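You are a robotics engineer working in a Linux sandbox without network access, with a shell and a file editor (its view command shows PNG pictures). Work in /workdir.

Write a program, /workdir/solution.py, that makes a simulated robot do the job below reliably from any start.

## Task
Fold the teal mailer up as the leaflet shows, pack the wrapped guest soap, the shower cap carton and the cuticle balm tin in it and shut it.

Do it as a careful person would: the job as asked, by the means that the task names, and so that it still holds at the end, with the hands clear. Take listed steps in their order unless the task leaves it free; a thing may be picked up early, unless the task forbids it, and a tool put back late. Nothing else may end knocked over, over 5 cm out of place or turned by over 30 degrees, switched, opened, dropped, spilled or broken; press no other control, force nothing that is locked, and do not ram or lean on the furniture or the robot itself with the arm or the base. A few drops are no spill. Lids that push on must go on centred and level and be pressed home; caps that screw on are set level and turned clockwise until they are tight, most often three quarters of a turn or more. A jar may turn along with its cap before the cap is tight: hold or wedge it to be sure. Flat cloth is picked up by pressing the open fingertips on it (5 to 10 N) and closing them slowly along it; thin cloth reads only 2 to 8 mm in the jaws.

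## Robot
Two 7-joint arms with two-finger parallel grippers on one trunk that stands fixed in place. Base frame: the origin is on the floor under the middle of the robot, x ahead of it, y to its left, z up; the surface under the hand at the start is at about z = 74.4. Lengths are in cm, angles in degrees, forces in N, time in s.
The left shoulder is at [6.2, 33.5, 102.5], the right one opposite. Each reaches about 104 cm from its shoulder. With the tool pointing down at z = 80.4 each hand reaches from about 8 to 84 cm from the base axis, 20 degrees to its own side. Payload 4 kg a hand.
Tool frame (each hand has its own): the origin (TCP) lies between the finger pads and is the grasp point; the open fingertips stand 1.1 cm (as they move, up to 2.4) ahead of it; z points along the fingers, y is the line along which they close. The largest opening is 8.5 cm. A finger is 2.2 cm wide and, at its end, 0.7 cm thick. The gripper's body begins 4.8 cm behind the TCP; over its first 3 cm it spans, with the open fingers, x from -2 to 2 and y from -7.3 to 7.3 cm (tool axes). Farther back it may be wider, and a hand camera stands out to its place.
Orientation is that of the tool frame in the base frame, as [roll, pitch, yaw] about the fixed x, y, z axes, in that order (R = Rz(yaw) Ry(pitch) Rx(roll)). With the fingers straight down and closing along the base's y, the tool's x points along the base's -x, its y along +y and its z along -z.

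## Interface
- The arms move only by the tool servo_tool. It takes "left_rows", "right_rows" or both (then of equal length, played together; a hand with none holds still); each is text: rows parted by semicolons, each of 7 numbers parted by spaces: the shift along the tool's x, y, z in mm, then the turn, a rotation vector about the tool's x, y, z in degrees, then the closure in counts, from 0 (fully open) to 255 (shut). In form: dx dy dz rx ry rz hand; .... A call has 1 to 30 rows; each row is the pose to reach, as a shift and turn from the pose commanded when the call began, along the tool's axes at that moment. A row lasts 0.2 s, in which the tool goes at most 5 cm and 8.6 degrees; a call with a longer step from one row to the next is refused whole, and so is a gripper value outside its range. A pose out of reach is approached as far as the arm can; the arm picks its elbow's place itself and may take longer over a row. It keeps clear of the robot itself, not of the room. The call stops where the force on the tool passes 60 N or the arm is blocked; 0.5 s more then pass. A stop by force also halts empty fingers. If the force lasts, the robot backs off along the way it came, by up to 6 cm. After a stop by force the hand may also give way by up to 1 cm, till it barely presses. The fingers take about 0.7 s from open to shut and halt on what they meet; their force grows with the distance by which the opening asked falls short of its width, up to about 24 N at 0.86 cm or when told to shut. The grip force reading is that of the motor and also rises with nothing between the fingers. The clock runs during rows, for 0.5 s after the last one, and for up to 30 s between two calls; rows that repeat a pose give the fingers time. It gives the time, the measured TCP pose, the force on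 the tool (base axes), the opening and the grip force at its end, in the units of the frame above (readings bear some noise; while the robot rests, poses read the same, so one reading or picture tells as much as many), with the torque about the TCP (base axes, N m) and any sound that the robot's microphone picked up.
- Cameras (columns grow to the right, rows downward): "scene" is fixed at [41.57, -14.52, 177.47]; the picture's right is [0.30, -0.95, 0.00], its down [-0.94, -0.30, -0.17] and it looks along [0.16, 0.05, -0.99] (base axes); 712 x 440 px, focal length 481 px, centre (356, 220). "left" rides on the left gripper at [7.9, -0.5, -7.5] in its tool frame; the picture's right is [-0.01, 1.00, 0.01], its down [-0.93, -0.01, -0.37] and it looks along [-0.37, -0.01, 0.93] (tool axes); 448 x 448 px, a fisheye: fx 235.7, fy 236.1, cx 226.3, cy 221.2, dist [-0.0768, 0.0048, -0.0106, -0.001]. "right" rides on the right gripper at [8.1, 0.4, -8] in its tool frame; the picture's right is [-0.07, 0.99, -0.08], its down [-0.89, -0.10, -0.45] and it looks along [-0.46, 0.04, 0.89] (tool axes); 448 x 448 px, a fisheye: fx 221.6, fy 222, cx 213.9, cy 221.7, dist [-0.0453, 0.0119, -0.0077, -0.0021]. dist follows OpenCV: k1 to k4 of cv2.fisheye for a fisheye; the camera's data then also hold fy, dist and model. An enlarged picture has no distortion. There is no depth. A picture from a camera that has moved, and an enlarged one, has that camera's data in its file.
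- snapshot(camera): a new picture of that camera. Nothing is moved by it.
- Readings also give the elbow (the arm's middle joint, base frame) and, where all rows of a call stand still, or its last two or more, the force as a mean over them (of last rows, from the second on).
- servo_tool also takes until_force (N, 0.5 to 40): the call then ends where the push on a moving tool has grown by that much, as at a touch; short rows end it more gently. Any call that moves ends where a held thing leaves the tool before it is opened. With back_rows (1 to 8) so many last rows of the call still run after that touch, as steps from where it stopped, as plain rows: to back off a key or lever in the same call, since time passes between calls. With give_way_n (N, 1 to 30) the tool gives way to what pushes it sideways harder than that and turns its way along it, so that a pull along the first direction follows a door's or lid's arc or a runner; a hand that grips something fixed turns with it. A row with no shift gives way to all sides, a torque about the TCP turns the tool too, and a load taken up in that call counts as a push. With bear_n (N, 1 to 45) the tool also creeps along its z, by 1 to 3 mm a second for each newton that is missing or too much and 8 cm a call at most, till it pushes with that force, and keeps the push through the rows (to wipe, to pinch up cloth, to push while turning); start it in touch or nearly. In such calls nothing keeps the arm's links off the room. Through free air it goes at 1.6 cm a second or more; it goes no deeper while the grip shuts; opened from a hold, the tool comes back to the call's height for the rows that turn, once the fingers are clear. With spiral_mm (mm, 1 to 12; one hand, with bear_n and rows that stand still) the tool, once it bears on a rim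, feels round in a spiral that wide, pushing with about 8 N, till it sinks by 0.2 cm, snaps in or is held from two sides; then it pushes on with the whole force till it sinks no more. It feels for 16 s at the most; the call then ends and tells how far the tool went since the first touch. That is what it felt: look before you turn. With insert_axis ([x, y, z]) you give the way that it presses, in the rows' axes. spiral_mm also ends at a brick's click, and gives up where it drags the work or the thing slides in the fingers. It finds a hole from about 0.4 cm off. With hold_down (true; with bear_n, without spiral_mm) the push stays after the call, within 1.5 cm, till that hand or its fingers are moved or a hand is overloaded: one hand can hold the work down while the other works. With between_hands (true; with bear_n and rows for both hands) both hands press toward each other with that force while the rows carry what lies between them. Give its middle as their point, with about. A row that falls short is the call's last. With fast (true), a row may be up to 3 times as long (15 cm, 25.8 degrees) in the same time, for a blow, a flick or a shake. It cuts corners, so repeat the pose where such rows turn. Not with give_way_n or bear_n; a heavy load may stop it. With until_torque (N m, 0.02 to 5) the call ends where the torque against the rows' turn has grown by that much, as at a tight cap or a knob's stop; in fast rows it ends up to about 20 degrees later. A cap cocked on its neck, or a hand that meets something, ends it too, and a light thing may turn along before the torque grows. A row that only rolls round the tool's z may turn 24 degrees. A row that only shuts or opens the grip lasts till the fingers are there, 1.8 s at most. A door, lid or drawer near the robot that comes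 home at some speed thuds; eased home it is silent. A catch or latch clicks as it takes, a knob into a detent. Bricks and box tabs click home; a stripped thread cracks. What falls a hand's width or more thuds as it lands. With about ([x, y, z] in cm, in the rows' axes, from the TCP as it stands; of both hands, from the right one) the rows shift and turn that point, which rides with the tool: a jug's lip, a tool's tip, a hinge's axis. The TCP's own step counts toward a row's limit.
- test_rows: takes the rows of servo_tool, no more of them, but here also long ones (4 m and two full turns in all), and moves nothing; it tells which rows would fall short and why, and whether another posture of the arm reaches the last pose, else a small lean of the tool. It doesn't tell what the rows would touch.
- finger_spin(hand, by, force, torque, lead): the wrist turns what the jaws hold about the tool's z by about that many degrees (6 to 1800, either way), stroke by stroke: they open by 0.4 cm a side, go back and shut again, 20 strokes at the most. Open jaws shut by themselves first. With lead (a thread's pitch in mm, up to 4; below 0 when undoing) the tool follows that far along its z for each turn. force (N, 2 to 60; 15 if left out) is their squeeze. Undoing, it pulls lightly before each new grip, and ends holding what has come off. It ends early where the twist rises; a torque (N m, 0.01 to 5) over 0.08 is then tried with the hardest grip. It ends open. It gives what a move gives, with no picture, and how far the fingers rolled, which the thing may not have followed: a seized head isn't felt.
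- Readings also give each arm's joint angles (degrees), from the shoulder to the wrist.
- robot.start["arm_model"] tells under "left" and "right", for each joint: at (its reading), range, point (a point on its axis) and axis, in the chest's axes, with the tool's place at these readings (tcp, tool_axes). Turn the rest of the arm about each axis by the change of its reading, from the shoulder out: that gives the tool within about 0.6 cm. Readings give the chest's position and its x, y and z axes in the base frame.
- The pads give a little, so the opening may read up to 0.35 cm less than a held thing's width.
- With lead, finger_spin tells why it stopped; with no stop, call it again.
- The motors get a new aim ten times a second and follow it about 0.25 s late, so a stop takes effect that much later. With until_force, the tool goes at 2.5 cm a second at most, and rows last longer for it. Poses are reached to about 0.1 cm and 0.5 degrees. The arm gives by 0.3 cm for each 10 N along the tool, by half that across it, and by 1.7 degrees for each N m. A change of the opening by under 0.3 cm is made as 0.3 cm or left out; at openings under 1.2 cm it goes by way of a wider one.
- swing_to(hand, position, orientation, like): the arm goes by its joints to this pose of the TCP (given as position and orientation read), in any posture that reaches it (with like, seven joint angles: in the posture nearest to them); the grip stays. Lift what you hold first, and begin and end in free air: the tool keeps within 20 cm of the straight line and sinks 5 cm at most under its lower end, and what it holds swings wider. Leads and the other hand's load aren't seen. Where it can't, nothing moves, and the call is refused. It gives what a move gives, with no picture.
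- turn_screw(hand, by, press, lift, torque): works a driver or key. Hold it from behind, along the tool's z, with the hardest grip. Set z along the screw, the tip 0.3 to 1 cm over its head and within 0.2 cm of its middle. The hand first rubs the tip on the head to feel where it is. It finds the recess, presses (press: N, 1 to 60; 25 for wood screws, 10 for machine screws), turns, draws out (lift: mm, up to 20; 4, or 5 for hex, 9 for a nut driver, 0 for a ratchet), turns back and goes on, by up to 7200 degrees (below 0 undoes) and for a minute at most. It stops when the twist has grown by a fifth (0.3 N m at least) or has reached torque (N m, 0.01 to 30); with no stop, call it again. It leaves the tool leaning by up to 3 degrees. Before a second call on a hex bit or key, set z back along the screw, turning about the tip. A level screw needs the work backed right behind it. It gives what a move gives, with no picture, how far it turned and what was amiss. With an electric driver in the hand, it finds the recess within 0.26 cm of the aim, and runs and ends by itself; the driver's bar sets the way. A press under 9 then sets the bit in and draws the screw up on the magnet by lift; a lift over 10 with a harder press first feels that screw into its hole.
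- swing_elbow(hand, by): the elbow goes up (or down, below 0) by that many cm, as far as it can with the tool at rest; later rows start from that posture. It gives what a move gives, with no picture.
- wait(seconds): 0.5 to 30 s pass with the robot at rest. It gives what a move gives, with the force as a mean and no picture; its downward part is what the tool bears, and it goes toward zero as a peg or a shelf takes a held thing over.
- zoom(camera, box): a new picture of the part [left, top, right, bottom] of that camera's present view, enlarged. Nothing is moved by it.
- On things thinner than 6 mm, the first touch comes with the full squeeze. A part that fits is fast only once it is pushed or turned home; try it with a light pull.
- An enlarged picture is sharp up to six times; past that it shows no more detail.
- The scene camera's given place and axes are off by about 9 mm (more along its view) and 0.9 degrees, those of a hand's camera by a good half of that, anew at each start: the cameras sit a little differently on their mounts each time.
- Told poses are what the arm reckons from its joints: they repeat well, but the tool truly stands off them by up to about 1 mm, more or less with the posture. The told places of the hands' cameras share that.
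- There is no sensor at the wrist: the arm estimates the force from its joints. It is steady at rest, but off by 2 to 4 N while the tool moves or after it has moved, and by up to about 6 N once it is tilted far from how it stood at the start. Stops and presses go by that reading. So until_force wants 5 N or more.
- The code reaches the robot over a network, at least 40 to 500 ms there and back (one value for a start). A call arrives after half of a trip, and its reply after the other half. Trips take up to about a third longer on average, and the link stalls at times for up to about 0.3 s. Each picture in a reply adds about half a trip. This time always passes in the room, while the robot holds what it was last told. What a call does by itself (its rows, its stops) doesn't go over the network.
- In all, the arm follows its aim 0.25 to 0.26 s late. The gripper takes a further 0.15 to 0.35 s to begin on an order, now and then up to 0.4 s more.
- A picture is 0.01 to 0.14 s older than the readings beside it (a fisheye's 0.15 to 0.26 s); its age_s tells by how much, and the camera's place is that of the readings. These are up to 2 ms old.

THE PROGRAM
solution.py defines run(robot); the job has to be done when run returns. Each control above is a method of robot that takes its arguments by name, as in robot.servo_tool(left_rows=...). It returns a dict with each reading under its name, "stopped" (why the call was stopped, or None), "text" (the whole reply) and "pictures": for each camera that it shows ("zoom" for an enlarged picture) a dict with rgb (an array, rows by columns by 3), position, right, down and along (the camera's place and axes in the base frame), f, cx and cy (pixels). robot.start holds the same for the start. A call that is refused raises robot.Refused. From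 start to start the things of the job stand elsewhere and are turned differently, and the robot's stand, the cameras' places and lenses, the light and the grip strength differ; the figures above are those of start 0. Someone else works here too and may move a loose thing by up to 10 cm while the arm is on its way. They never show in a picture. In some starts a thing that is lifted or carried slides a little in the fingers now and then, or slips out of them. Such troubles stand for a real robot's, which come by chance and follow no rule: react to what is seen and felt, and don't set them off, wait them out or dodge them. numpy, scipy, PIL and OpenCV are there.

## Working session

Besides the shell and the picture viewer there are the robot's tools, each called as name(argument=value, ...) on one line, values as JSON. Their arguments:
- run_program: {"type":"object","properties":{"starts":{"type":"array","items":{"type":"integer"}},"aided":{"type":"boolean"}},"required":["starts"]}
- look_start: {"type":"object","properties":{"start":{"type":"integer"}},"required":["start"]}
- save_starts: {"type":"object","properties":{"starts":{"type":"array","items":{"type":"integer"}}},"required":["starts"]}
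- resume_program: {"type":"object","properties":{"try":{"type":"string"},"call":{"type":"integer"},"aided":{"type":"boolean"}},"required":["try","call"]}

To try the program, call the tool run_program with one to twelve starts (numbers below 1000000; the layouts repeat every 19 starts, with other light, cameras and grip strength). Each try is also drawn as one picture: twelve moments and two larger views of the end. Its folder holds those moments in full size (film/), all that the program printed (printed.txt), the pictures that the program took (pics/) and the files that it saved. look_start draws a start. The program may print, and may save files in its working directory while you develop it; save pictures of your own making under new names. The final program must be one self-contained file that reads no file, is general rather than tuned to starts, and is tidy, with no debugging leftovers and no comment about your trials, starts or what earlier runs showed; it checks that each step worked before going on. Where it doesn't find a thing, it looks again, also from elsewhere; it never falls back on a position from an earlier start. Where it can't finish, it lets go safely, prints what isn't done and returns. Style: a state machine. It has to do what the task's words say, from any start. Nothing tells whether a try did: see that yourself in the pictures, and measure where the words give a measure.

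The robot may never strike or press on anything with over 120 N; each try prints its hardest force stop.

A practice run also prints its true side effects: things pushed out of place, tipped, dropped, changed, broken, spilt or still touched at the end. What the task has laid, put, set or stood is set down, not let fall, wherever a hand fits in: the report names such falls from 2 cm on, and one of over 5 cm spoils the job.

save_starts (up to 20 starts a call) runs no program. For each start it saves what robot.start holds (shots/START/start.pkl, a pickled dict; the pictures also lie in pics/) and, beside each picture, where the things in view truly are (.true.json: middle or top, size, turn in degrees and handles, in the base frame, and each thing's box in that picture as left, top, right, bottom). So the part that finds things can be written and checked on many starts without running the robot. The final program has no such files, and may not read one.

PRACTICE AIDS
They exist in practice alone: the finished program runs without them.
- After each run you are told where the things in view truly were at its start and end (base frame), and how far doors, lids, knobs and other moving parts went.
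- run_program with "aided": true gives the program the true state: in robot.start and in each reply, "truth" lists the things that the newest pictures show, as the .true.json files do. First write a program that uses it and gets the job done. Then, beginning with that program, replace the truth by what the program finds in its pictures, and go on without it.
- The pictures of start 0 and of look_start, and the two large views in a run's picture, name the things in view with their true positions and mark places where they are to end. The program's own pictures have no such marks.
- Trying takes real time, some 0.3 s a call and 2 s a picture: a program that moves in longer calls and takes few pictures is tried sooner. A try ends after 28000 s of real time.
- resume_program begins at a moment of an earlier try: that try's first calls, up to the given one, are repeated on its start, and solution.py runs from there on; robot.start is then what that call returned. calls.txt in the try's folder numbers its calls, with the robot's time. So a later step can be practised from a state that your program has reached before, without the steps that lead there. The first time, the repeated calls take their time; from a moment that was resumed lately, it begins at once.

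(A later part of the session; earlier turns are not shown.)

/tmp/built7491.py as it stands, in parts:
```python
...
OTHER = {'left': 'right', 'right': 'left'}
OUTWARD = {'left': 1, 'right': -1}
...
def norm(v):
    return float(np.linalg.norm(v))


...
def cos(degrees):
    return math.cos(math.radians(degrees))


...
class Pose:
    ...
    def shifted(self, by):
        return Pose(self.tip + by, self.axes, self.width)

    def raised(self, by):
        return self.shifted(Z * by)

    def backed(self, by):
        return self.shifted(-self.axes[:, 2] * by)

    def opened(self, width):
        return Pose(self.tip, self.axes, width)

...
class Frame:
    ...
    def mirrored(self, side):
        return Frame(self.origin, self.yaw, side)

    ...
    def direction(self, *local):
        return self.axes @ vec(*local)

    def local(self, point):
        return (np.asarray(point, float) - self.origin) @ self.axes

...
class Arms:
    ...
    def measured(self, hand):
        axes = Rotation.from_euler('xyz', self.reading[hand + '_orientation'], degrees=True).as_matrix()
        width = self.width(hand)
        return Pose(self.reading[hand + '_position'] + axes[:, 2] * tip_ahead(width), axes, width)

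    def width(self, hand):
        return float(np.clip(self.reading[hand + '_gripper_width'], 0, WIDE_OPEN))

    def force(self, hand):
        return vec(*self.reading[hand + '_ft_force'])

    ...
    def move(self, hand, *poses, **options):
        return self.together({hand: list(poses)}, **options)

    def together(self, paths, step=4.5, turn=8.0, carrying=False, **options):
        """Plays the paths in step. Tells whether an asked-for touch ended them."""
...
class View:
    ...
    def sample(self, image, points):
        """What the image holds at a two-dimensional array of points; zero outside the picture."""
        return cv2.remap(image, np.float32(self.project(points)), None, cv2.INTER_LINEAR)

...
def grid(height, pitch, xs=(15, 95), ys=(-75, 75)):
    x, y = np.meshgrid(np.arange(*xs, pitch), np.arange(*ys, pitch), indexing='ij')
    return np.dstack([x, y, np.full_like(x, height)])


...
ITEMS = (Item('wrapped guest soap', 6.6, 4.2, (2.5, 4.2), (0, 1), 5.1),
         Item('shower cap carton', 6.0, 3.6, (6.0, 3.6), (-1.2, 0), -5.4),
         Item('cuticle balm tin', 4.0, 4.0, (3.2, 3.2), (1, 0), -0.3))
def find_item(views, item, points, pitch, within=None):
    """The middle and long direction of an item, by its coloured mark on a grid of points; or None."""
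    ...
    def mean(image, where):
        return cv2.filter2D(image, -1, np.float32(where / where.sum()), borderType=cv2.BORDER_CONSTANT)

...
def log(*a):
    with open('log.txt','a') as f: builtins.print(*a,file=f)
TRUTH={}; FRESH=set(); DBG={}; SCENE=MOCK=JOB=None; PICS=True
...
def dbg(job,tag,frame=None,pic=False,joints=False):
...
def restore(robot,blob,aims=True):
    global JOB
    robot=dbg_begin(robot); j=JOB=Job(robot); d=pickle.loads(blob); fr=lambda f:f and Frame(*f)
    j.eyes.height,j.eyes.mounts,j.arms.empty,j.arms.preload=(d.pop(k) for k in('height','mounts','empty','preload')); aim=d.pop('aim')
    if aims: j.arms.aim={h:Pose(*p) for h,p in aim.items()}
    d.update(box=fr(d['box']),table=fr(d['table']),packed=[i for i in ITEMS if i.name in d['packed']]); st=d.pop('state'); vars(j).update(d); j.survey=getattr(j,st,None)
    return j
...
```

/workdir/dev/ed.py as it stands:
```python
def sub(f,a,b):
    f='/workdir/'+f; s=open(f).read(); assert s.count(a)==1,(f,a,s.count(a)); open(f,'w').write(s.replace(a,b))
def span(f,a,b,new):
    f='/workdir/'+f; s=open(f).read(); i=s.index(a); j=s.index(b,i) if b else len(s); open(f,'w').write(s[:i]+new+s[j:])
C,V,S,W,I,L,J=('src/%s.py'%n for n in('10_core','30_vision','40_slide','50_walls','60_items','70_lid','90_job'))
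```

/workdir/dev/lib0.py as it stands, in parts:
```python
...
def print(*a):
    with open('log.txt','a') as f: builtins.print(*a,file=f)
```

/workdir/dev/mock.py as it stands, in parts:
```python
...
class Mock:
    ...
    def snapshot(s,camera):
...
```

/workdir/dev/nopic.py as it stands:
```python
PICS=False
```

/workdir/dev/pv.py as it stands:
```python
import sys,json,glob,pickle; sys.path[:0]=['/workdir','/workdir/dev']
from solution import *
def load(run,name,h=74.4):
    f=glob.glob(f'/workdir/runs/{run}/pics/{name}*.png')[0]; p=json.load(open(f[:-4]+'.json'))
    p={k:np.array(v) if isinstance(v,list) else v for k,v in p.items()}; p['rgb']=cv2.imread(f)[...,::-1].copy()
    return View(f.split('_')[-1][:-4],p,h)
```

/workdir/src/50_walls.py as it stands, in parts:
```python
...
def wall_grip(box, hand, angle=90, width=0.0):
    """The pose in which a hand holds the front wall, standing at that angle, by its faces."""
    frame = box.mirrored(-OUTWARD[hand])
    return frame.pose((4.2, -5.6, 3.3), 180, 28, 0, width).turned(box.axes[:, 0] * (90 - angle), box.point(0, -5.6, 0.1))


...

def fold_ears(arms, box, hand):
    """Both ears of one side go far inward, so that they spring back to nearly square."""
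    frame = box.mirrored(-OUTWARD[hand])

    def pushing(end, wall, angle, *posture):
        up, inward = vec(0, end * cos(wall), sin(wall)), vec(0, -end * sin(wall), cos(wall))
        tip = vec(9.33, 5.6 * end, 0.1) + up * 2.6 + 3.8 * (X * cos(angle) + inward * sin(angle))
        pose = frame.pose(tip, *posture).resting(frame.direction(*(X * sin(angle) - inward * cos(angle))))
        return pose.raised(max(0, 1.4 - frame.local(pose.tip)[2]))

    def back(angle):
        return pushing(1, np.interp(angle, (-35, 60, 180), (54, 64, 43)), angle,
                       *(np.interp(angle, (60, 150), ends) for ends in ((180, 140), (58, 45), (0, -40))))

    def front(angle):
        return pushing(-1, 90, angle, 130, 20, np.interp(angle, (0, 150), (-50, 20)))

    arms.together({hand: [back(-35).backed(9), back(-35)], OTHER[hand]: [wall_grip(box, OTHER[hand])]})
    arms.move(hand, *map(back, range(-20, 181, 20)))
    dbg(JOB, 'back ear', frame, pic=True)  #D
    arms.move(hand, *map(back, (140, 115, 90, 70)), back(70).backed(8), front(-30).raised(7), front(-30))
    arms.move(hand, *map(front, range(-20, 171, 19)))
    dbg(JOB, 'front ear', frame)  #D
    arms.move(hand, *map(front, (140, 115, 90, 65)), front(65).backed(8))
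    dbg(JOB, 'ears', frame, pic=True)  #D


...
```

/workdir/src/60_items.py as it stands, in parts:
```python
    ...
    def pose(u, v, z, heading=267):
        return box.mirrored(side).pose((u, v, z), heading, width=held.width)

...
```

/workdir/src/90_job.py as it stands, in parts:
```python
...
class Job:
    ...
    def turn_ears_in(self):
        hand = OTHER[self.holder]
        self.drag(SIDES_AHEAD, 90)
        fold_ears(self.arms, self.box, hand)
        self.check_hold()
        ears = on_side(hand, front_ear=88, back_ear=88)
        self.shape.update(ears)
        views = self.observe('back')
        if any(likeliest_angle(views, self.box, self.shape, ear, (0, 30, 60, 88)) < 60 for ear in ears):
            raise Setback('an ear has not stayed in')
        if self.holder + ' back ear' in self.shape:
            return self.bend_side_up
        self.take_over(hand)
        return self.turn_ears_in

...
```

```bash
cd /workdir; for s in 0 4 5 8 10; do echo "# $s"; sed -n '/^upright/,/== bend_side/p' runs/045_start$s/log.txt | grep -E "^(held|raised|rolled|closed|seated|side|fit)" | sed -E 's/#[0-9]+ t=[0-9]+ //; s/\|[lr]\[[^|]*\|[lr]\[[^|]*//' | sed -E 's/ (llw|rlw|l)=-?[0-9]+//g' | awk '/^seated/{n++; if(n>1){last=$0; next}} /^side/{print last} {print}' | cut -c1-150; done
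```

```text
# 0
held |M[-0.2 -0. 0.2] -0 0 fw=90 lbe=89 lfe=89 low=7 rbe=89 rfe=89 row=38 rwt=1
raised |M[ 0.2 -0.1 0.2] -0 0 lbe=89 lfe=88 low=6 rbe=90 rfe=90 riw=3 row=90 rwt=4
rolled |M[ 0.1 -0.1 0.2] -0 0 fw=91 lbe=89 lfe=88 low=6 rbe=90 rfe=90 riw=49 row=90 rwt=103
closed |M[ 0.1 -0.1 0.2] 1 0 lbe=89 lfe=87 low=6 rbe=90 rfe=90 riw=107 row=90 rwt=74
seated |M[ 0.1 -0. 0.2] 1 0 lbe=89 lfe=88 low=6 rbe=90 rfe=90 riw=106 row=90 rwt=74
seated |M[ 0.1 -0. 0.2] 1 0 bw=88 lbe=89 lfe=88 low=6 rbe=90 rfe=90 riw=88 row=90 rwt=92
side |M[ 0.1 -0. 0.2] 1 0 bw=88 fw=91 lbe=89 lfe=88 low=6 rwt=92
fit r=703 [51.5 0.4 74.3] -89.0 match 0.85 |M[-0.1 -0.4 0.2] 0.0 bw=88 fw=91 lbe=89 lfe=88 low=6 riw=88 rwt=92
# 4
held |M[-0.3 0.1 0.2] -0 0 fw=90 lbe=88 lfe=88 low=40 lwt=1 rbe=88 rfe=88 row=6
raised |M[0.3 0.1 0.1] -0 0 lbe=90 lfe=90 liw=3 low=90 lwt=4 rbe=88 rfe=87 row=5
rolled |M[ 0.2 -0. 0.1] -0 0 lbe=90 lfe=90 liw=53 low=90 lwt=103 rbe=88 rfe=88 row=5
closed |M[0.2 0.1 0.1] -0 0 lbe=90 lfe=90 liw=107 low=90 lwt=73 rbe=88 rfe=86 row=5
seated |M[0.2 0.2 0.1] -0 0 lbe=90 lfe=90 liw=105 low=90 lwt=74 rbe=88 rfe=86 row=5
seated |M[0.1 0.2 0.1] -0 0 lbe=90 lfe=90 liw=86 low=90 lwt=93 rbe=88 rfe=86 row=5
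side |M[0.2 0.1 0.1] -0 0 bw=91 fw=91 rbe=88 rfe=86 row=5
fit r=589 [51.6 -0.1 73.1] -90.1 match 0.66 |M[-0.2 -0.4 0.1] 0.1 bw=91 fw=91 lwt=94 rbe=88 rfe=86 row=5
# 5
held |M[-0.1 -0. 0.2] -0 0 fw=90 lbe=88 lfe=88 low=6 rbe=88 rfe=88 row=38 rwt=1
raised |M[ 0.1 -0. 0.2] -1 0 lbe=88 lfe=88 low=6 rbe=90 rfe=90 riw=3 row=89 rwt=4
rolled |M[ 0. -0.1 0.2] -1 0 lbe=88 lfe=88 low=6 rbe=90 rfe=90 riw=56 row=90 rwt=103
closed |M[0.1 0.1 0.2] -0 0 lbe=88 lfe=83 low=5 rbe=90 rfe=90 riw=104 row=90 rwt=77
seated |M[0.1 0.2 0.2] -0 0 lbe=88 lfe=83 low=5 rbe=90 rfe=90 riw=99 row=90 rwt=80
seated |M[0.1 0.2 0.2] -0 0 lbe=88 lfe=83 low=5 rbe=90 rfe=90 riw=91 row=90 rwt=88
side |M[0.2 0.1 0.2] -0 0 bw=89 fw=91 lbe=88 lfe=83 low=5 rwt=88
fit r=629 [53.1 0. 74.9] -89.8 match 0.90 |M[ 0.1 -0.1 0.2] -0.2 bw=89 fw=91 lbe=88 lfe=83 low=5 riw=91 rwt=88
# 8
held |M[-0.3 -0. 0.2] -0 0 fw=91 lbe=91 lfe=88 low=5 lwt=1 rbe=88 rfe=88 row=39 rwt=1
raised |M[ 0.3 -0.1 0.2] -0 0 bw=89 lbe=91 lfe=88 low=5 lwt=1 rbe=90 rfe=90 riw=4 row=90 rwt=5
rolled |M[ 0.2 -0.1 0.2] -0 0 fw=91 lbe=91 lfe=89 low=5 lwt=1 rbe=90 rfe=90 riw=81 row=90 rwt=76
closed |M[ 0.1 -0. 0.2] 1 0 bw=88 lbe=91 lfe=89 low=5 lwt=1 rbe=90 rfe=90 riw=108 row=90 rwt=73
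seated |M[0.1 0.1 0.2] 1 0 bw=88 lbe=91 lfe=88 low=5 lwt=1 rbe=90 rfe=90 riw=109 row=90 rwt=71
seated |M[0.1 0.1 0.2] 1 0 bw=89 lbe=91 lfe=88 low=5 lwt=1 rbe=90 rfe=90 riw=88 row=90 rwt=92
side |M[ 0.1 -0. 0.2] 1 0 bw=89 fw=91 lbe=91 lfe=88 low=5 lwt=1 rfe=90 rwt=92
fit r=698 [51. 0.4 74. ] -88.4 match 0.83 |M[ 0.2 -0. 0.2] -0.6 bw=89 fw=91 lbe=91 lfe=88 low=5 lwt=1 rbe=90 riw=88 rwt=91
# 10
held |M[-0.1 -0.2 0.2] -0 0 bw=88 fw=91 lbe=88 lfe=88 low=6 lwt=1 rbe=89 rfe=87 row=40 rwt=1
raised |M[ 0.2 -0.3 0.2] -0 0 lbe=88 lfe=87 low=5 lwt=1 rbe=90 rfe=90 riw=3 row=90 rwt=3
rolled |M[ 0.1 -0.3 0.2] -1 0 lbe=88 lfe=87 low=5 lwt=1 rbe=90 rfe=90 riw=54 row=90 rwt=103
closed |M[ 0.3 -0.3 0.2] -0 0 lbe=88 lfe=82 low=4 lwt=1 rbe=90 rfe=90 riw=107 row=90 rwt=73
seated |M[ 0.2 -0.2 0.2] 1 0 lbe=88 lfe=83 low=4 lwt=1 rbe=90 rfe=90 riw=106 row=90 rwt=74
seated |M[ 0.2 -0.2 0.2] 1 0 lbe=88 lfe=82 low=4 lwt=1 rbe=90 rfe=90 riw=86 row=90 rwt=94
side |M[ 0.2 -0.3 0.2] -0 0 bw=88 fw=91 lbe=88 lfe=83 low=4 lwt=1 rwt=94
fit r=663 [53.8 0.1 74. ] -89.3 match 0.84 |M[ 0.2 -0.3 0.2] -0.7 bw=88 fw=91 lbe=88 lfe=84 low=4 lwt=1 rwt=94
```

```bash
cd /workdir/dev && python3 - <<'E'
from ed import *
sub(W,"def fold_ears(arms, box, hand):","def fold_ears(arms, box, hand, back_angle):")
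sub(W,"""    arms.together({hand: [back(-35).backed(9), back(-35)], OTHER[hand]: [wall_grip(box, OTHER[hand])]})
    arms.move(hand, *map(back, range(-20, 181, 20)))
""","""    behind = back(-35).shifted(frame.direction(0, 7 * cos(back_angle) - 3.3, 0))
    arms.together({hand: [behind.backed(9), behind], OTHER[hand]: [wall_grip(box, OTHER[hand])]})
    dbg(JOB, 'behind', frame)  #D
    arms.move(hand, back(-35), *map(back, range(-20, 181, 20)))
""")
sub(J,"fold_ears(self.arms, self.box, hand)","fold_ears(self.arms, self.box, hand, self.shape['back'])")
E
cd ..; grep -E "^(== roll|rolled|closed)" runs/045_start8/log.txt runs/045_start4/log.txt | cut -c1-60; grep -n "== turn_ears" runs/045_start6/log.txt; sed -n '215,228p' runs/045_start8/calls.txt | cut -c1-150; cat dev/r1.py; dev/M nopic.py "layout=6,muc=.27,frac=.43" > /tmp/o.txt;  grep -E "^(behind|back ear|SETB)" /tmp/o.txt | cut -c1-300 | head -8
```

```text
runs/045_start8/log.txt:== roll_side_in #211
runs/045_start8/log.txt:rolled #213 t=384 |l[-8.4 1.5 6.4] F
runs/045_start8/log.txt:closed #214 t=387 |l[-8.4 1.5 6.4] F
runs/045_start8/log.txt:== roll_side_in #241
runs/045_start8/log.txt:rolled #243 t=444 |l[ 8.9 -0.5 3.3] 
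runs/045_start8/log.txt:closed #244 t=448 |l[9.2 1.5 1.5] F[
runs/045_start4/log.txt:== roll_side_in #176
runs/045_start4/log.txt:rolled #178 t=318 |l[ 8.9 -0.4 3.5] 
runs/045_start4/log.txt:closed #179 t=322 |l[9.6 1.6 1.4] F[
runs/045_start4/log.txt:== roll_side_in #205
runs/045_start4/log.txt:rolled #207 t=382 |l[-3.8 -6.3 3.3] 
runs/045_start4/log.txt:closed #208 t=386 |l[-3.9 -6.1 3.3] 
54:== turn_ears_in #155
59:== turn_ears_in #170
65:== turn_ears_in #182
71:== turn_ears_in #194
77:== turn_ears_in #206
215 389.9 s servo_tool
216 391.1 s servo_tool
217 392.1 s servo_tool
218 393.1 s servo_tool
219 394.1 s servo_tool
220 395.1 s servo_tool
221 396.1 s servo_tool
222 397.1 s servo_tool
223 401.4 s servo_tool
224 403.4 s servo_tool
225 407.1 s swing_to
226 408.2 s wait
227 408.3 s snapshot
228 408.5 s snapshot
def run(robot):
    j=restore(robot,BLOB,False); A=j.arms; F=j.box; h='right'; A.aim[h]=side_push(F,90,0)
    def d(t): log(t,'w%.2f g%.1f'%(A.width(h),A.reading[h+'_grip_force']),np.round(F.local(A.measured(h).tip),2).tolist(),A.force(h)@F.axes,'L',A.force('left')[2],F.local(TRUTH['teal mailer']['centre']),[TRUTH[n]['now'] for n in('right outer wall','right wall top','right inner wall','back wall') if n in TRUTH])
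    A.move('left',A.aim['left'].shifted(F.direction(-.4,.3,0))); d('start')
    G=Frame(F.point(-.7,0,0),F.yaw)
    A.move(h,*[side_push(G,90,top) for top in range(5,81,5)],step=.4,until_force=18); d('rolled')
    P=lambda u,z,w,v=0,lean=26:G.pose((u,v,z),90,lean,-90,w)
    A.move(h,P(8.8,2.6,2.2),P(8.8,1.1,2.4),P(9.1,1.1,1.4),*[P(9.33,1.1,0)]*5,step=.5); d('squeezed')
    A.move(h,*[P(9.33,1.1,.633)]*4); d('relaxed')
    for v,l in((1.2,31),(1.8,33),(1.8,35),(1.8,37),(1.8,39),(1.8,41),(1.8,43)):
        A.move(h,P(9.33,1.15,.633,v,l),step=.4,turn=2); d('lean %d'%l)
    A.move(h,*[P(9.33,1.15,2.5,1.8,41)]*3,P(9.33,1.5,3),P(9.33,1.5,3).backed(8)); d('off')
SETBACK the back wall has not stayed up #144 t=145 |l[-4.2 -5.9 3.3] F[0 0 1] w0.17[ -9 49 -43 117 32 11 42] |r[29. -4. 25.9] F[0 0 0] w0.00[-57 38 -77 93 17 71 51] |M[0. 0. 0.1] -0 0 bw=30 fw=85 l=-3
SETBACK the back wall has not stayed up #159 t=166 |l[-4.2 -5.9 3.3] F[0 0 1] w0.17[-12 51 -48 117 50 14 25] |r[29. -4. 25.9] F[0 0 0] w0.00[-57 38 -77 93 17 71 51] |M[0. 0. 0.1] -0 0 bw=30 fw=85 l=-3
SETBACK the back wall has not stayed up #174 t=188 |l[-4.2 -5.9 3.3] F[0 0 1] w0.17[-17 57 -57 117 68 21 9] |r[29. -4. 25.9] F[0 0 0] w0.00[-57 38 -77 93 17 71 51] |M[0. 0. 0.1] -0 0 bw=30 fw=85 l=-3
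SETBACK the back wall has not stayed up #189 t=209 |l[-4.2 -5.9 3.3] F[0 0 1] w0.17[ 12 40 -10 118 115 -20 -47] |r[29. -4. 25.9] F[0 0 0] w0.00[-57 38 -77 93 17 71 51] |M[0. 0. 0.1] -0 0 bw=30 fw=85 l=-3
```

```bash
cd /workdir; cat > dev/r1.py <<'E'
def run(robot):
    j=restore(robot,BLOB,False); A=j.arms; h='right'; F=j.box.mirrored(-OUTWARD[h])
    def d(t): log(t,'w%.2f g%.1f'%(A.width(h),A.reading[h+'_grip_force']),np.round(F.local(A.measured(h).tip),2).tolist(),A.force(h)@F.axes,[TRUTH[n]['now'] for n in(h+' outer wall',h+' wall top',h+' inner wall',h+' back ear',h+' front ear','back wall') if n in TRUTH])
    P=lambda z,w,v=2,lean=41:F.pose((9.33,v,z),90,lean,-90,w)
    A.aim[h]=P(1.2,0,1.5,32); d('start')
    for w in (.77,.87,.7):
        if A.clicks>=2: break
        A.move(h,*[A.aim[h].opened(w)]*4); d('relaxed %.2f'%w)
        A.move(h,P(1.6,w),turn=3); d('leant')
        for z in (1.2,.95,.7,.45):
            if A.clicks<2: A.move(h,P(z,w),step=.2); d('z %.2f'%z)
        A.move(h,P(1.6,w))
    A.move(h,*[P(1.9,3)]*3,P(1.9,3).backed(8)); d('off')
E
dev/R 045_start8 211 r1.py
```

```text
(no output)
```

resume_program(try="045_start8", call=214, aided=true)

```text
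start 8: the program ran to its end; ended at 415 s after 24 calls; force stops 0; side effects: guest box left front ear is still touched; guest box left dust is still touched; picture: runs/046_start8/film.png
truly, at the start (base frame, cm): teal mailer middle [37.1, -28.1, 74.2], turned -84.0 degrees; wrapped guest soap middle [39.7, -50.3, 75.1], turned 2.0 degrees; teal mailer inside top [37.5, -28.1, 74.3], turned -84.0 degrees; shower cap carton middle [53.0, -44.3, 74.9], turned -80.0 degrees; cuticle balm tin middle [44.0, -3.6, 74.9], turned 104.0 degrees; teal mailer right inner wall middle [39.0, -46.7, 74.2], turned to -0.0 degrees (shut 90.0, open 0.0); teal mailer right wall top middle [38.7, -43.7, 74.2], turned to -0.0 degrees (shut 90.0, open 0.0); teal mailer right outer wall middle [38.4, -40.6, 74.2], turned to -0.0 degrees (shut 90.0, open 0.0); teal mailer right front ear middle [30.0, -40.7, 74.2], turned to -0.0 degrees (shut 90.0, open 0.0); teal mailer left back ear middle [44.2, -15.5, 74.2], turned to 0.0 degrees (shut 90.0, open 0.0); teal mailer left inner wall middle [35.2, -9.5, 74.2], turned to 0.0 degrees (shut 90.0, open 0.0); teal mailer left wall top middle [35.5, -12.6, 74.2], turned to 0.0 degrees (shut 90.0, open 0.0); teal mailer left lid wing middle [53.0, -15.5, 74.2], turned to 0.0 degrees (shut 90.0, open 0.0); teal mailer right back ear middle [46.6, -39.0, 74.2], turned to 0.0 degrees (shut 90.0, open 0.0); teal mailer left outer wall middle [35.8, -15.7, 74.2], turned to -0.0 degrees (shut 90.0, open 0.0); teal mailer back wall middle [45.6, -27.3, 74.2], turned to -0.0 degrees (shut 90.0, open 0.0)
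truly, at the end (base frame, cm): teal mailer middle [50.9, 0.1, 74.2], turned -89.0 degrees; wrapped guest soap middle [27.9, -54.9, 74.9], turned 4.0 degrees; teal mailer inside top [51.3, 0.1, 74.3], turned -89.0 degrees; shower cap carton middle [48.2, -55.1, 74.9], turned -79.0 degrees; cuticle balm tin middle [38.0, -55.2, 74.9], turned 105.0 degrees; teal mailer left back ear middle [54.0, 9.5, 77.0], turned to 91.0 degrees (shut 90.0, open 0.0); teal mailer right wall top middle [51.0, -9.2, 80.0], turned to 88.2 degrees (shut 90.0, open 0.0); teal mailer left front ear middle [47.7, 9.5, 76.9], turned to 87.9 degrees (shut 90.0, open 0.0); teal mailer left lid wing middle [56.4, 11.1, 85.7], turned to 2.9 degrees (shut 90.0, open 0.0); teal mailer right front ear middle [47.9, -9.3, 76.9], turned to 89.5 degrees (shut 90.0, open 0.0); teal mailer left outer wall middle [50.8, 12.6, 74.5], turned to 5.1 degrees (shut 90.0, open 0.0); teal mailer right inner wall middle [51.0, -9.0, 77.2], turned to 91.1 degrees (shut 90.0, open 0.0); teal mailer right outer wall middle [51.0, -9.5, 77.1], turned to 89.5 degrees (shut 90.0, open 0.0); teal mailer left wall top middle [50.7, 15.7, 74.7], turned to 1.1 degrees (shut 90.0, open 0.0); teal mailer right back ear middle [54.2, -9.2, 77.0], turned to 89.5 degrees (shut 90.0, open 0.0); teal mailer right lid wing middle [56.7, -10.7, 85.7], turned to 0.3 degrees (shut 90.0, open 0.0)
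truly, parts that move: teal mailer right inner wall turns from 90 (shut) to 0 (open) degrees: -0 at the start, -0 to 109.4 on the way, 91.1 at the end; teal mailer right wall top turns from 90 (shut) to 0 (open) degrees: -0 at the start, -0 to 88.4 on the way, 88.2 at the end; teal mailer right outer wall turns from 90 (shut) to 0 (open) degrees: -0 at the start, -0.6 to 90.4 on the way, 89.5 at the end; teal mailer right front ear turns from 90 (shut) to 0 (open) degrees: -0 at the start, -0 to 172 on the way, 89.5 at the end; teal mailer left back ear turns from 90 (shut) to 0 (open) degrees: 0 at the start, 0 to 172 on the way, 91 at the end; teal mailer left inner wall turns from 90 (shut) to 0 (open) degrees: 0 at the start, 0 to 0.3 on the way, 0.3 at the end; teal mailer left wall top turns from 90 (shut) to 0 (open) degrees: 0 at the start, -0.1 to 1.2 on the way, 1.1 at the end; teal mailer left lid wing turns from 90 (shut) to 0 (open) degrees: 0 at the start, 0 to 4.6 on the way, 2.9 at the end
```

```bash
cd /workdir; dev/L
```

```text
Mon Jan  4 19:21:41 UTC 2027
start w0.64 g40.9 [9.51, 1.52, 1.22] [4.3 0.3 2.1] [89.9, 72.6, 107.7, 89.5, 89.5]
relaxed 0.77 w0.83 g1.6 [9.41, 1.55, 1.17] [ 3.7 -0.1  1.2] [89.8, 69.5, 108.6, 89.5, 89.5]
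leant w0.80 g2.4 [9.35, 1.96, 1.57] [ 4.8 -0.7 -2.1] [89.8, 68.8, 109.4, 89.5, 89.5]
z 1.20 w0.80 g1.6 [9.35, 2.03, 1.49] [4.  0.2 5. ] [89.8, 69.0, 109.3, 89.5, 89.5]
z 0.95 w0.80 g1.3 [9.35, 2.04, 1.4] [ 4.  -0.1  8.2] [89.7, 73.3, 105.1, 89.5, 89.5]
z 0.70 w0.80 g1.6 [9.34, 2.04, 1.36] [ 4.9 -1.7 12.6] [89.7, 73.8, 104.5, 89.5, 89.5]
z 0.45 w0.80 g1.7 [9.33, 2.04, 1.34] [ 5.9 -2.6 17. ] [89.7, 74.3, 104.0, 89.5, 89.5]
relaxed 0.87 w0.80 g2.0 [9.37, 1.92, 1.56] [ 5.1 -1.  -2.6] [89.7, 73.3, 104.8, 89.5, 89.5]
leant w0.80 g2.5 [9.37, 1.92, 1.56] [ 5.2 -1.1 -2.5] [89.7, 73.3, 104.9, 89.5, 89.5]
z 1.20 w0.80 g1.8 [9.36, 1.99, 1.43] [ 6.4 -2.7  2.1] [89.7, 73.2, 105.1, 89.5, 89.5]
z 0.95 w0.80 g1.6 [9.35, 2.0, 1.42] [ 5.8 -3.1  5.5] [89.7, 73.3, 105.0, 89.5, 89.5]
z 0.70 w0.80 g1.3 [9.35, 2.0, 1.38] [ 6.7 -4.6 11.4] [89.7, 73.8, 104.4, 89.5, 89.5]
z 0.45 w0.80 g1.7 [9.35, 2.0, 1.36] [ 7.3 -5.7 15.8] [89.7, 74.3, 103.8, 89.5, 89.5]
relaxed 0.70 w0.77 g2.1 [9.38, 1.96, 1.57] [ 5.4 -0.8 -1.1] [89.8, 71.7, 107.0, 89.5, 89.5]
leant w0.77 g1.6 [9.38, 1.96, 1.57] [ 5.1 -0.7 -0.9] [89.8, 71.7, 107.0, 89.5, 89.5]
z 1.20 w0.77 g1.9 [9.38, 2.05, 1.44] [ 4.6 -2.3  3.6] [89.9, 71.6, 107.2, 89.5, 89.5]
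z 0.95 w0.77 g1.9 [9.38, 2.05, 1.41] [ 5.6 -2.2  7.4] [89.9, 72.0, 106.8, 89.5, 89.5]
z 0.70 w0.77 g2.1 [9.36, 2.03, 1.38] [ 5.6 -4.6 12. ] [89.9, 72.5, 106.1, 89.5, 89.5]
  ! stopped in row 2 (right hand): the held thing left the tool; the commanded pose is now the measured one
  ! heard: click, click
z 0.45 w0.77 g2.1 [9.26, 2.11, 1.26] [ 4.8 -4.5 18.4] [89.5, 88.4, 90.9, 89.5, 89.5]
off w3.04 g0.0 [9.39, -3.24, 7.9] [ 2.9  0.5 -0.7] [89.5, 88.2, 91.1, 89.5, 89.5]
```

```bash
cd /workdir; cat > dev/r1.py <<'E'
def run(robot):
    j=restore(robot,BLOB,False); A=j.arms; h='right'; F=j.box.mirrored(-OUTWARD[h])
    def d(t):
        j.robot.snapshot(camera='scene'); log(t,'w%.2f'%(A.width(h)),np.round(F.local(A.measured(h).tip),2).tolist(),A.force(h)@F.axes,'L',A.force('left')[2],[TRUTH[n]['now'] for n in(h+' outer wall',h+' wall top',h+' inner wall','front wall','back wall') if n in TRUTH])
    P=lambda z,w,v=2,lean=41:F.pose((9.33,v,z),90,lean,-90,w)
    A.aim[h]=P(1.2,0,1.5,32); d('start')
    A.move('left',A.aim['left'].raised(.5)); d('eased')
    A.move('left',A.aim['left'].raised(.2)); d('eased')
    for w in (.63,):
        A.move(h,*[A.aim[h].opened(w)]*4); d('relaxed %.2f'%w)
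        A.move(h,P(1.6,w),turn=3); d('leant')
        for z in (1.2,.95,.7,.45):
            if A.clicks<2: A.move(h,P(z,w),step=.2); d('z %.2f'%z)
E
dev/R 045_start8 211 r1.py
```

```text
(no output)
```

resume_program(try="045_start8", call=214, aided=true)

```text
start 8: the program ran to its end; ended at 396 s after 16 calls; force stops 0; side effects: guest box left front ear is still touched; guest box right side is still touched; guest box right roll is still touched; guest box right inner is still touched; guest box left dust is still touched; picture: runs/047_start8/film.png
truly, at the start (base frame, cm): teal mailer middle [37.1, -28.1, 74.2], turned -84.0 degrees; wrapped guest soap middle [39.7, -50.3, 75.1], turned 2.0 degrees; teal mailer inside top [37.5, -28.1, 74.3], turned -84.0 degrees; shower cap carton middle [53.0, -44.3, 74.9], turned -80.0 degrees; cuticle balm tin middle [44.0, -3.6, 74.9], turned 104.0 degrees; teal mailer right inner wall middle [39.0, -46.7, 74.2], turned to -0.0 degrees (shut 90.0, open 0.0); teal mailer right wall top middle [38.7, -43.7, 74.2], turned to -0.0 degrees (shut 90.0, open 0.0); teal mailer right outer wall middle [38.4, -40.6, 74.2], turned to -0.0 degrees (shut 90.0, open 0.0); teal mailer right front ear middle [30.0, -40.7, 74.2], turned to -0.0 degrees (shut 90.0, open 0.0); teal mailer left back ear middle [44.2, -15.5, 74.2], turned to 0.0 degrees (shut 90.0, open 0.0); teal mailer left inner wall middle [35.2, -9.5, 74.2], turned to 0.0 degrees (shut 90.0, open 0.0); teal mailer left wall top middle [35.5, -12.6, 74.2], turned to 0.0 degrees (shut 90.0, open 0.0); teal mailer left lid wing middle [53.0, -15.5, 74.2], turned to 0.0 degrees (shut 90.0, open 0.0); teal mailer right back ear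 middle [46.6, -39.0, 74.2], turned to 0.0 degrees (shut 90.0, open 0.0); teal mailer left outer wall middle [35.8, -15.7, 74.2], turned to -0.0 degrees (shut 90.0, open 0.0); teal mailer back wall middle [45.6, -27.3, 74.2], turned to -0.0 degrees (shut 90.0, open 0.0)
truly, at the end (base frame, cm): teal mailer middle [51.3, 0.4, 74.4], turned -88.0 degrees; wrapped guest soap middle [27.9, -54.9, 74.9], turned 4.0 degrees; teal mailer inside top [51.7, 0.4, 74.5], turned -88.0 degrees; shower cap carton middle [48.2, -55.1, 74.9], turned -79.0 degrees; cuticle balm tin middle [38.0, -55.2, 74.9], turned 105.0 degrees; teal mailer right inner wall middle [51.5, -8.8, 77.4], turned to 92.4 degrees (shut 90.0, open 0.0); teal mailer right outer wall middle [51.5, -9.2, 77.3], turned to 89.6 degrees (shut 90.0, open 0.0); teal mailer right wall top middle [51.4, -9.0, 80.2], turned to 88.1 degrees (shut 90.0, open 0.0); teal mailer left back ear middle [54.1, 9.7, 77.3], turned to 91.0 degrees (shut 90.0, open 0.0); teal mailer left front ear middle [47.8, 9.6, 77.0], turned to 89.5 degrees (shut 90.0, open 0.0); teal mailer left lid wing middle [56.1, 11.4, 86.1], turned to 2.6 degrees (shut 90.0, open 0.0); teal mailer left outer wall middle [51.0, 12.8, 74.7], turned to 5.1 degrees (shut 90.0, open 0.0); teal mailer left wall top middle [50.9, 16.0, 75.0], turned to 1.1 degrees (shut 90.0, open 0.0); teal mailer right lid wing middle [56.8, -10.4, 86.1], turned to 0.3 degrees (shut 90.0, open 0.0); teal mailer back wall middle [56.9, 0.5, 77.6], turned to 89.1 degrees (shut 90.0, open 0.0); teal mailer front wall middle [45.6, 0.2, 77.1], turned to 90.2 degrees (shut 90.0, open 0.0)
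truly, parts that move: teal mailer right inner wall turns from 90 (shut) to 0 (open) degrees: -0 at the start, -0 to 109.6 on the way, 92.4 at the end; teal mailer right wall top turns from 90 (shut) to 0 (open) degrees: -0 at the start, -0 to 88.1 on the way, 88.1 at the end; teal mailer right outer wall turns from 90 (shut) to 0 (open) degrees: -0 at the start, -0 to 90 on the way, 89.6 at the end; teal mailer right front ear turns from 90 (shut) to 0 (open) degrees: -0 at the start, -0 to -0 on the way, -0 at the end; teal mailer left back ear turns from 90 (shut) to 0 (open) degrees: 0 at the start, 0 to 91 on the way, 91 at the end; teal mailer left inner wall turns from 90 (shut) to 0 (open) degrees: 0 at the start, 0 to 0.3 on the way, 0.3 at the end; teal mailer left wall top turns from 90 (shut) to 0 (open) degrees: 0 at the start, 0 to 1.1 on the way, 1.1 at the end; teal mailer left lid wing turns from 90 (shut) to 0 (open) degrees: 0 at the start, 0 to 2.7 on the way, 2.6 at the end
```

```bash
cd /workdir; dev/L
```

```text
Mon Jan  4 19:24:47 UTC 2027
start w0.64 [9.51, 1.52, 1.22] [4.3 0.3 2.1] L 7.6 [89.9, 72.6, 107.7, 88.5]
eased w0.64 [9.49, 1.53, 1.26] [ 4.7 -1.1  3.1] L -0.3 [90.0, 72.6, 107.7, 88.5]
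eased w0.64 [9.47, 1.54, 1.28] [ 3.7 -1.1  1.4] L -2.3 [90.0, 72.6, 107.7, 88.5]
relaxed 0.63 w0.67 [9.49, 1.52, 1.23] [3.9 0.2 1.1] L -3.2 [89.9, 71.3, 108.4, 88.9]
leant w0.67 [9.32, 2.02, 1.58] [ 2.  -0.8 -1.4] L -0.9 [89.9, 70.6, 109.6, 90.2, 89.1]
z 1.20 w0.67 [9.32, 2.04, 1.48] [ 1.7 -1.3  4.1] L -1.8 [89.8, 74.1, 106.2, 90.2, 89.1]
z 0.95 w0.67 [9.28, 2.07, 1.38] [ 2.8 -0.9  8. ] L -2.3 [89.6, 86.7, 93.7, 90.2, 89.1]
  ! heard: click, click
z 0.70 w0.67 [9.27, 2.09, 1.34] [ 2.4 -0.8 10.9] L -2.3 [89.6, 88.1, 92.4, 90.2, 89.1]
```

```bash
cd /workdir; grep -E "^(  item|aside|== pack|== make|SETB|gripped)" runs/045_start0/log.txt | sed -E 's/^(gripped [0-9.]+).*/\1/; s/^(SETB[^#]*).*/\1/' | grep -vE "item (wrapped|shower)" | cut -c1-100 | tr '\n' ';' | sed 's/  */ /g; s/item cuticle//g'; echo; for s in 4 5 6 8 10; do echo -n "$s: "; grep -E "^  item" runs/045_start$s/log.txt | python3 -c "
import sys,re,collections,numpy as np
d=collections.defaultdict(list)
for l in sys.stdin:
    m=re.search(r'score ([0-9.]+)',l); e=re.search(r'err \[([^\]]*)\]',l)
    if m: d[l.split()[1]].append(m.group(1)[1:]+('!' if e and np.linalg.norm(np.array(e.group(1).split(),float))>1.2 else ''))
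print(*[k+' '+' '.join(v) for k,v in d.items()],sep=' | ')"; done; grep -hE "^gripped" runs/045*/log.txt | awk '{printf "%s ",$2}'
```

```text
== make_room #22;  [72.6 17. ] 41 score 0.32 err [0.2 0. ] 11;  [72.6 17. ] 41 score 0.18 err [0.2 0. ] 11;aside shower cap carton [ 39. -51. 74.3];gripped 7.5;== make_room #51;  [72.6 17. ] 43 score 0.31 err [0.2 0. ] 13;aside wrapped guest soap [ 63. -43. 74.3];gripped 17.3;== make_room #73;  [72.6 17. ] 43 score 0.32 err [0.2 0. ] 13;== pack #219;  none 0.10;  [72.6 17. ] 43 score 0.32 err [0.2 0. ] 13;gripped 17.5;== pack #263;  none 0.10;  [72.6 17. ] 43 score 0.32 err [0.2 0. ] 13;gripped 7.3;== pack #304;  none 0.10;  [72.6 17. ] 43 score 0.32 err [0.2 0. ] 13;  [73. 17.] -38 score 0.15 err [0.6 0. ] -68;  none 0.10;  [72.6 17. ] 31 score 0.27 err [0.2 0. ] 1;  none 0.10;  none 0.10;  none 0.10;  none 0.10;SETBACK the cuticle balm tin is not to be found from close by ;== pack #344;  none 0.10;  [72.6 17. ] 43 score 0.32 err [0.2 0. ] 13;  [73.4 17. ] -36 score 0.12 err [1. 0.] -66;  none 0.10;  [72.6 17. ] 31 score 0.24 err [0.2 0. ] 1;  [72.6 17. ] -44 score 0.30 err [0.2 0. ] -74;gripped 18.6;== pack #385;  [46.2 0.7] -30 score 0.42 err [-0.2 -0.1] 30;
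4: wrapped .22 .25 .28 .18 .19 .19 .25 .28 .33 .33 .33 | shower .21 .21 .20 .21 .21 .28 .26 .28 .29 .30 | cuticle .34 .34 .29 .51 .38 .39 .38 .38 .39 .50 .41
5: wrapped .23 .24 .23 .23 .27 .27 .32 .32 .31 | shower .20 .20 .24 .27 .28 .20 .23 .20 .23 .20 .26 .20 .27 .38 .38 | cuticle .36 .39 .50 .36 .24 .36 .23 .37 .23 .36 .36 .37 .51 .29
6: wrapped .25 .25 .31 .34 .25 .25 | shower .26 .26 .26 .30 .31 .24 | cuticle .56 .55 .55 .59 .54 .54 .54
8: wrapped .21 .33 .36 .22 .22 .22 .23 .29 .34 .33 .34 .35 | shower .21 .17 .26 .26 .18 .18 .18 .18 .27 .26 .32 .31 | cuticle .40 .40 .41 .48 .41 .39 .41 .43 .42 .41 .34 .47
10: shower .16 .21 .20 .20 .17 .21 .17 .17 .17 .20 .21 .23 .25 | cuticle .46 .21 .47 .21 .51 .51 .45 .45 .46 .46 .36 .61 .41 | wrapped .21 .21 .13 .19 .24 .25 .28 .29 .28
7.5 17.3 17.5 7.3 18.6 14.4 21.2 19.2 12.8 16.9 15.3 13.8 15.9 10.0 13.7 15.6 8.9 16.9 8.8 17.4 18.6 18.7 11.0 17.5 11.9 23.4 18.5 11.0 23.2 
```

```bash
cd /workdir; for f in runs/045*/log.txt; do grep -B1 -E "^gripped" $f | grep -v '^--' | paste - - | sed -E 's/^ *item ([a-z]+).*gripped ([0-9.]+).*w([34]\.[0-9]+).*/\1 \2 w\3/' ; done | sort | tr '\n' ';'; echo; python3 - <<'E'
import json,glob,collections,numpy as np
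d=collections.defaultdict(list)
for s in range(38):
    th={t['name']:t for f in glob.glob(f'/workdir/shots/{s}/pics/000_*.true.json') for t in json.load(open(f))['things']}
    for n in('wrapped guest soap','shower cap carton','cuticle balm tin','teal mailer'):
        if n in th: d[n].append(th[n]['size'])
for n,v in d.items(): print(n,np.min(v,0),np.median(v,0),np.max(v,0))
E
ls runs/045_start0/pics/*_left.png | tail -32 | xargs -n1 basename | tr '\n' ' '
```

```text
cuticle 13.7 w3.73;cuticle 13.8 w3.67;cuticle 15.6 w3.72;cuticle 16.9 w3.81;cuticle 17.4 w3.72;cuticle 18.6 w3.84;cuticle 18.6 w4.09;cuticle 21.2 w3.81;cuticle 23.2 w4.19;cuticle 23.4 w4.16;shower 10.0 w3.55;shower 11.0 w3.52;shower 11.0 w3.55;shower 11.9 w3.52;shower 12.8 w3.52;shower 14.4 w3.52;shower 7.3 w3.57;shower 7.5 w3.57;shower 8.8 w3.56;shower 8.9 w3.56;wrapped 15.3 w4.35;wrapped 15.9 w4.40;wrapped 16.9 w4.53;wrapped 17.3 w3.92;wrapped 17.5 w3.92;wrapped 17.5 w4.03;wrapped 18.5 w3.97;wrapped 18.7 w4.19;wrapped 19.2 w4.28;
wrapped guest soap [6.1 3.9 1.6] [6.6 4.2 1.7] [7.1 4.5 1.8]
shower cap carton [6.  3.6 1.7] [6.  3.6 1.7] [6.  3.6 1.7]
cuticle balm tin [3.7 3.7 1.6] [4.  4.  1.7] [4.2 4.2 1.8]
teal mailer [19.1 11.2  0.2] [19.1 11.2  0.2] [19.1 11.2  0.2]
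118_left.png 122_left.png 141_left.png 176_left.png 213_left.png 247_left.png 263_left.png 272_left.png 290_left.png 307_left.png 316_left.png 332_left.png 348_left.png 357_left.png 361_left.png 364_left.png 367_left.png 370_left.png 373_left.png 376_left.png 379_left.png 387_left.png 396_left.png 400_left.png 403_left.png 406_left.png 409_left.png 418_left.png 430_left.png 439_left.png 448_left.png 483_left.png 
```

```bash
cd /workdir; H=280 dev/P 045_start0 '^(361|364|367|370|373)_left'
```

```text
(no output)
```

View /workdir/dev/v.png

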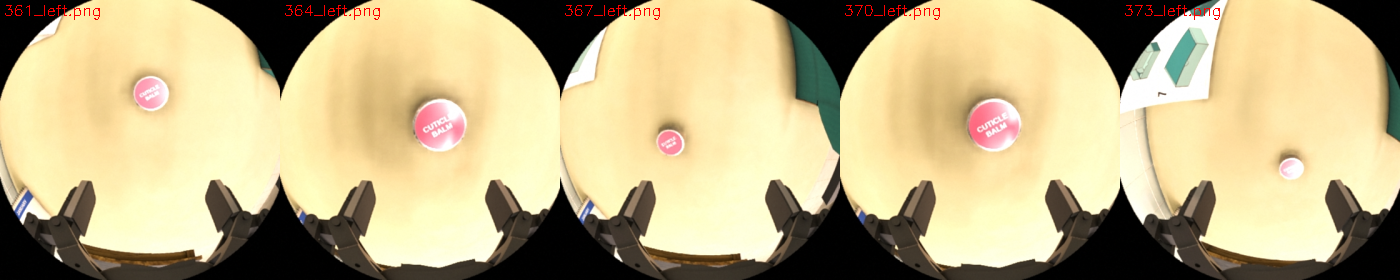

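```bash
cd /workdir; dev/B; cat > /tmp/t2.py <<'E'
import sys; sys.path.insert(0,'/workdir/dev')
from pv import *
ims=[]
for n in('361','364','367','370','373'):
    v=load('045_start0',n,74.3); P=grid(76,.2,(72.6-10,72.6+10),(7,27))
    a=find_item([v],ITEMS[2],P,.2); b=find_item([v],ITEMS[2],P,.2,np.ones(P.shape[:2],bool))
    c=v.sample(np.float32(v.colour),P)[44:56,44:56].mean((0,1))
    print(n,a and a.origin,b and b.origin,c.round(2),v.sample(v.picture['rgb'],P)[44:56,44:56].mean((0,1)).round(),v.sample(v.picture['rgb'],P)[[50,50,20,80],[20,80,50,50]].tolist())
    ims.append(cv2.resize(np.dstack([v.teal*255,v.table*160,v.table*160]),(280,280)))
cv2.imwrite('/workdir/dev/v.png',np.hstack(ims))
E
python3 /tmp/t2.py
```

```text
361 [72.6 16.4 76. ] [72.6 16.4 76. ] [ 0.24  0.32 -0.25] [252. 189. 204.] [[255, 238, 174], [255, 237, 178], [254, 246, 189], [244, 212, 147]]
364 None [73.4 16.4 76. ] [ 0.32  0.31 -0.34] [252. 181. 195.] [[255, 226, 161], [255, 236, 174], [253, 246, 188], [226, 192, 128]]
367 [72.6 16.4 76. ] [72.6 16.4 76. ] [ 0.29  0.39 -0.3 ] [252. 167. 182.] [[242, 210, 145], [255, 236, 174], [254, 237, 179], [255, 230, 166]]
370 None [72.6 16.4 76. ] [ 0.41  0.31 -0.42] [252. 167. 182.] [[251, 220, 153], [255, 235, 172], [254, 245, 187], [232, 201, 136]]
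373 None None [-0.01  0.32  0.01] [254. 230. 237.] [[255, 230, 168], [255, 244, 189], [254, 242, 187], [254, 228, 167]]
```

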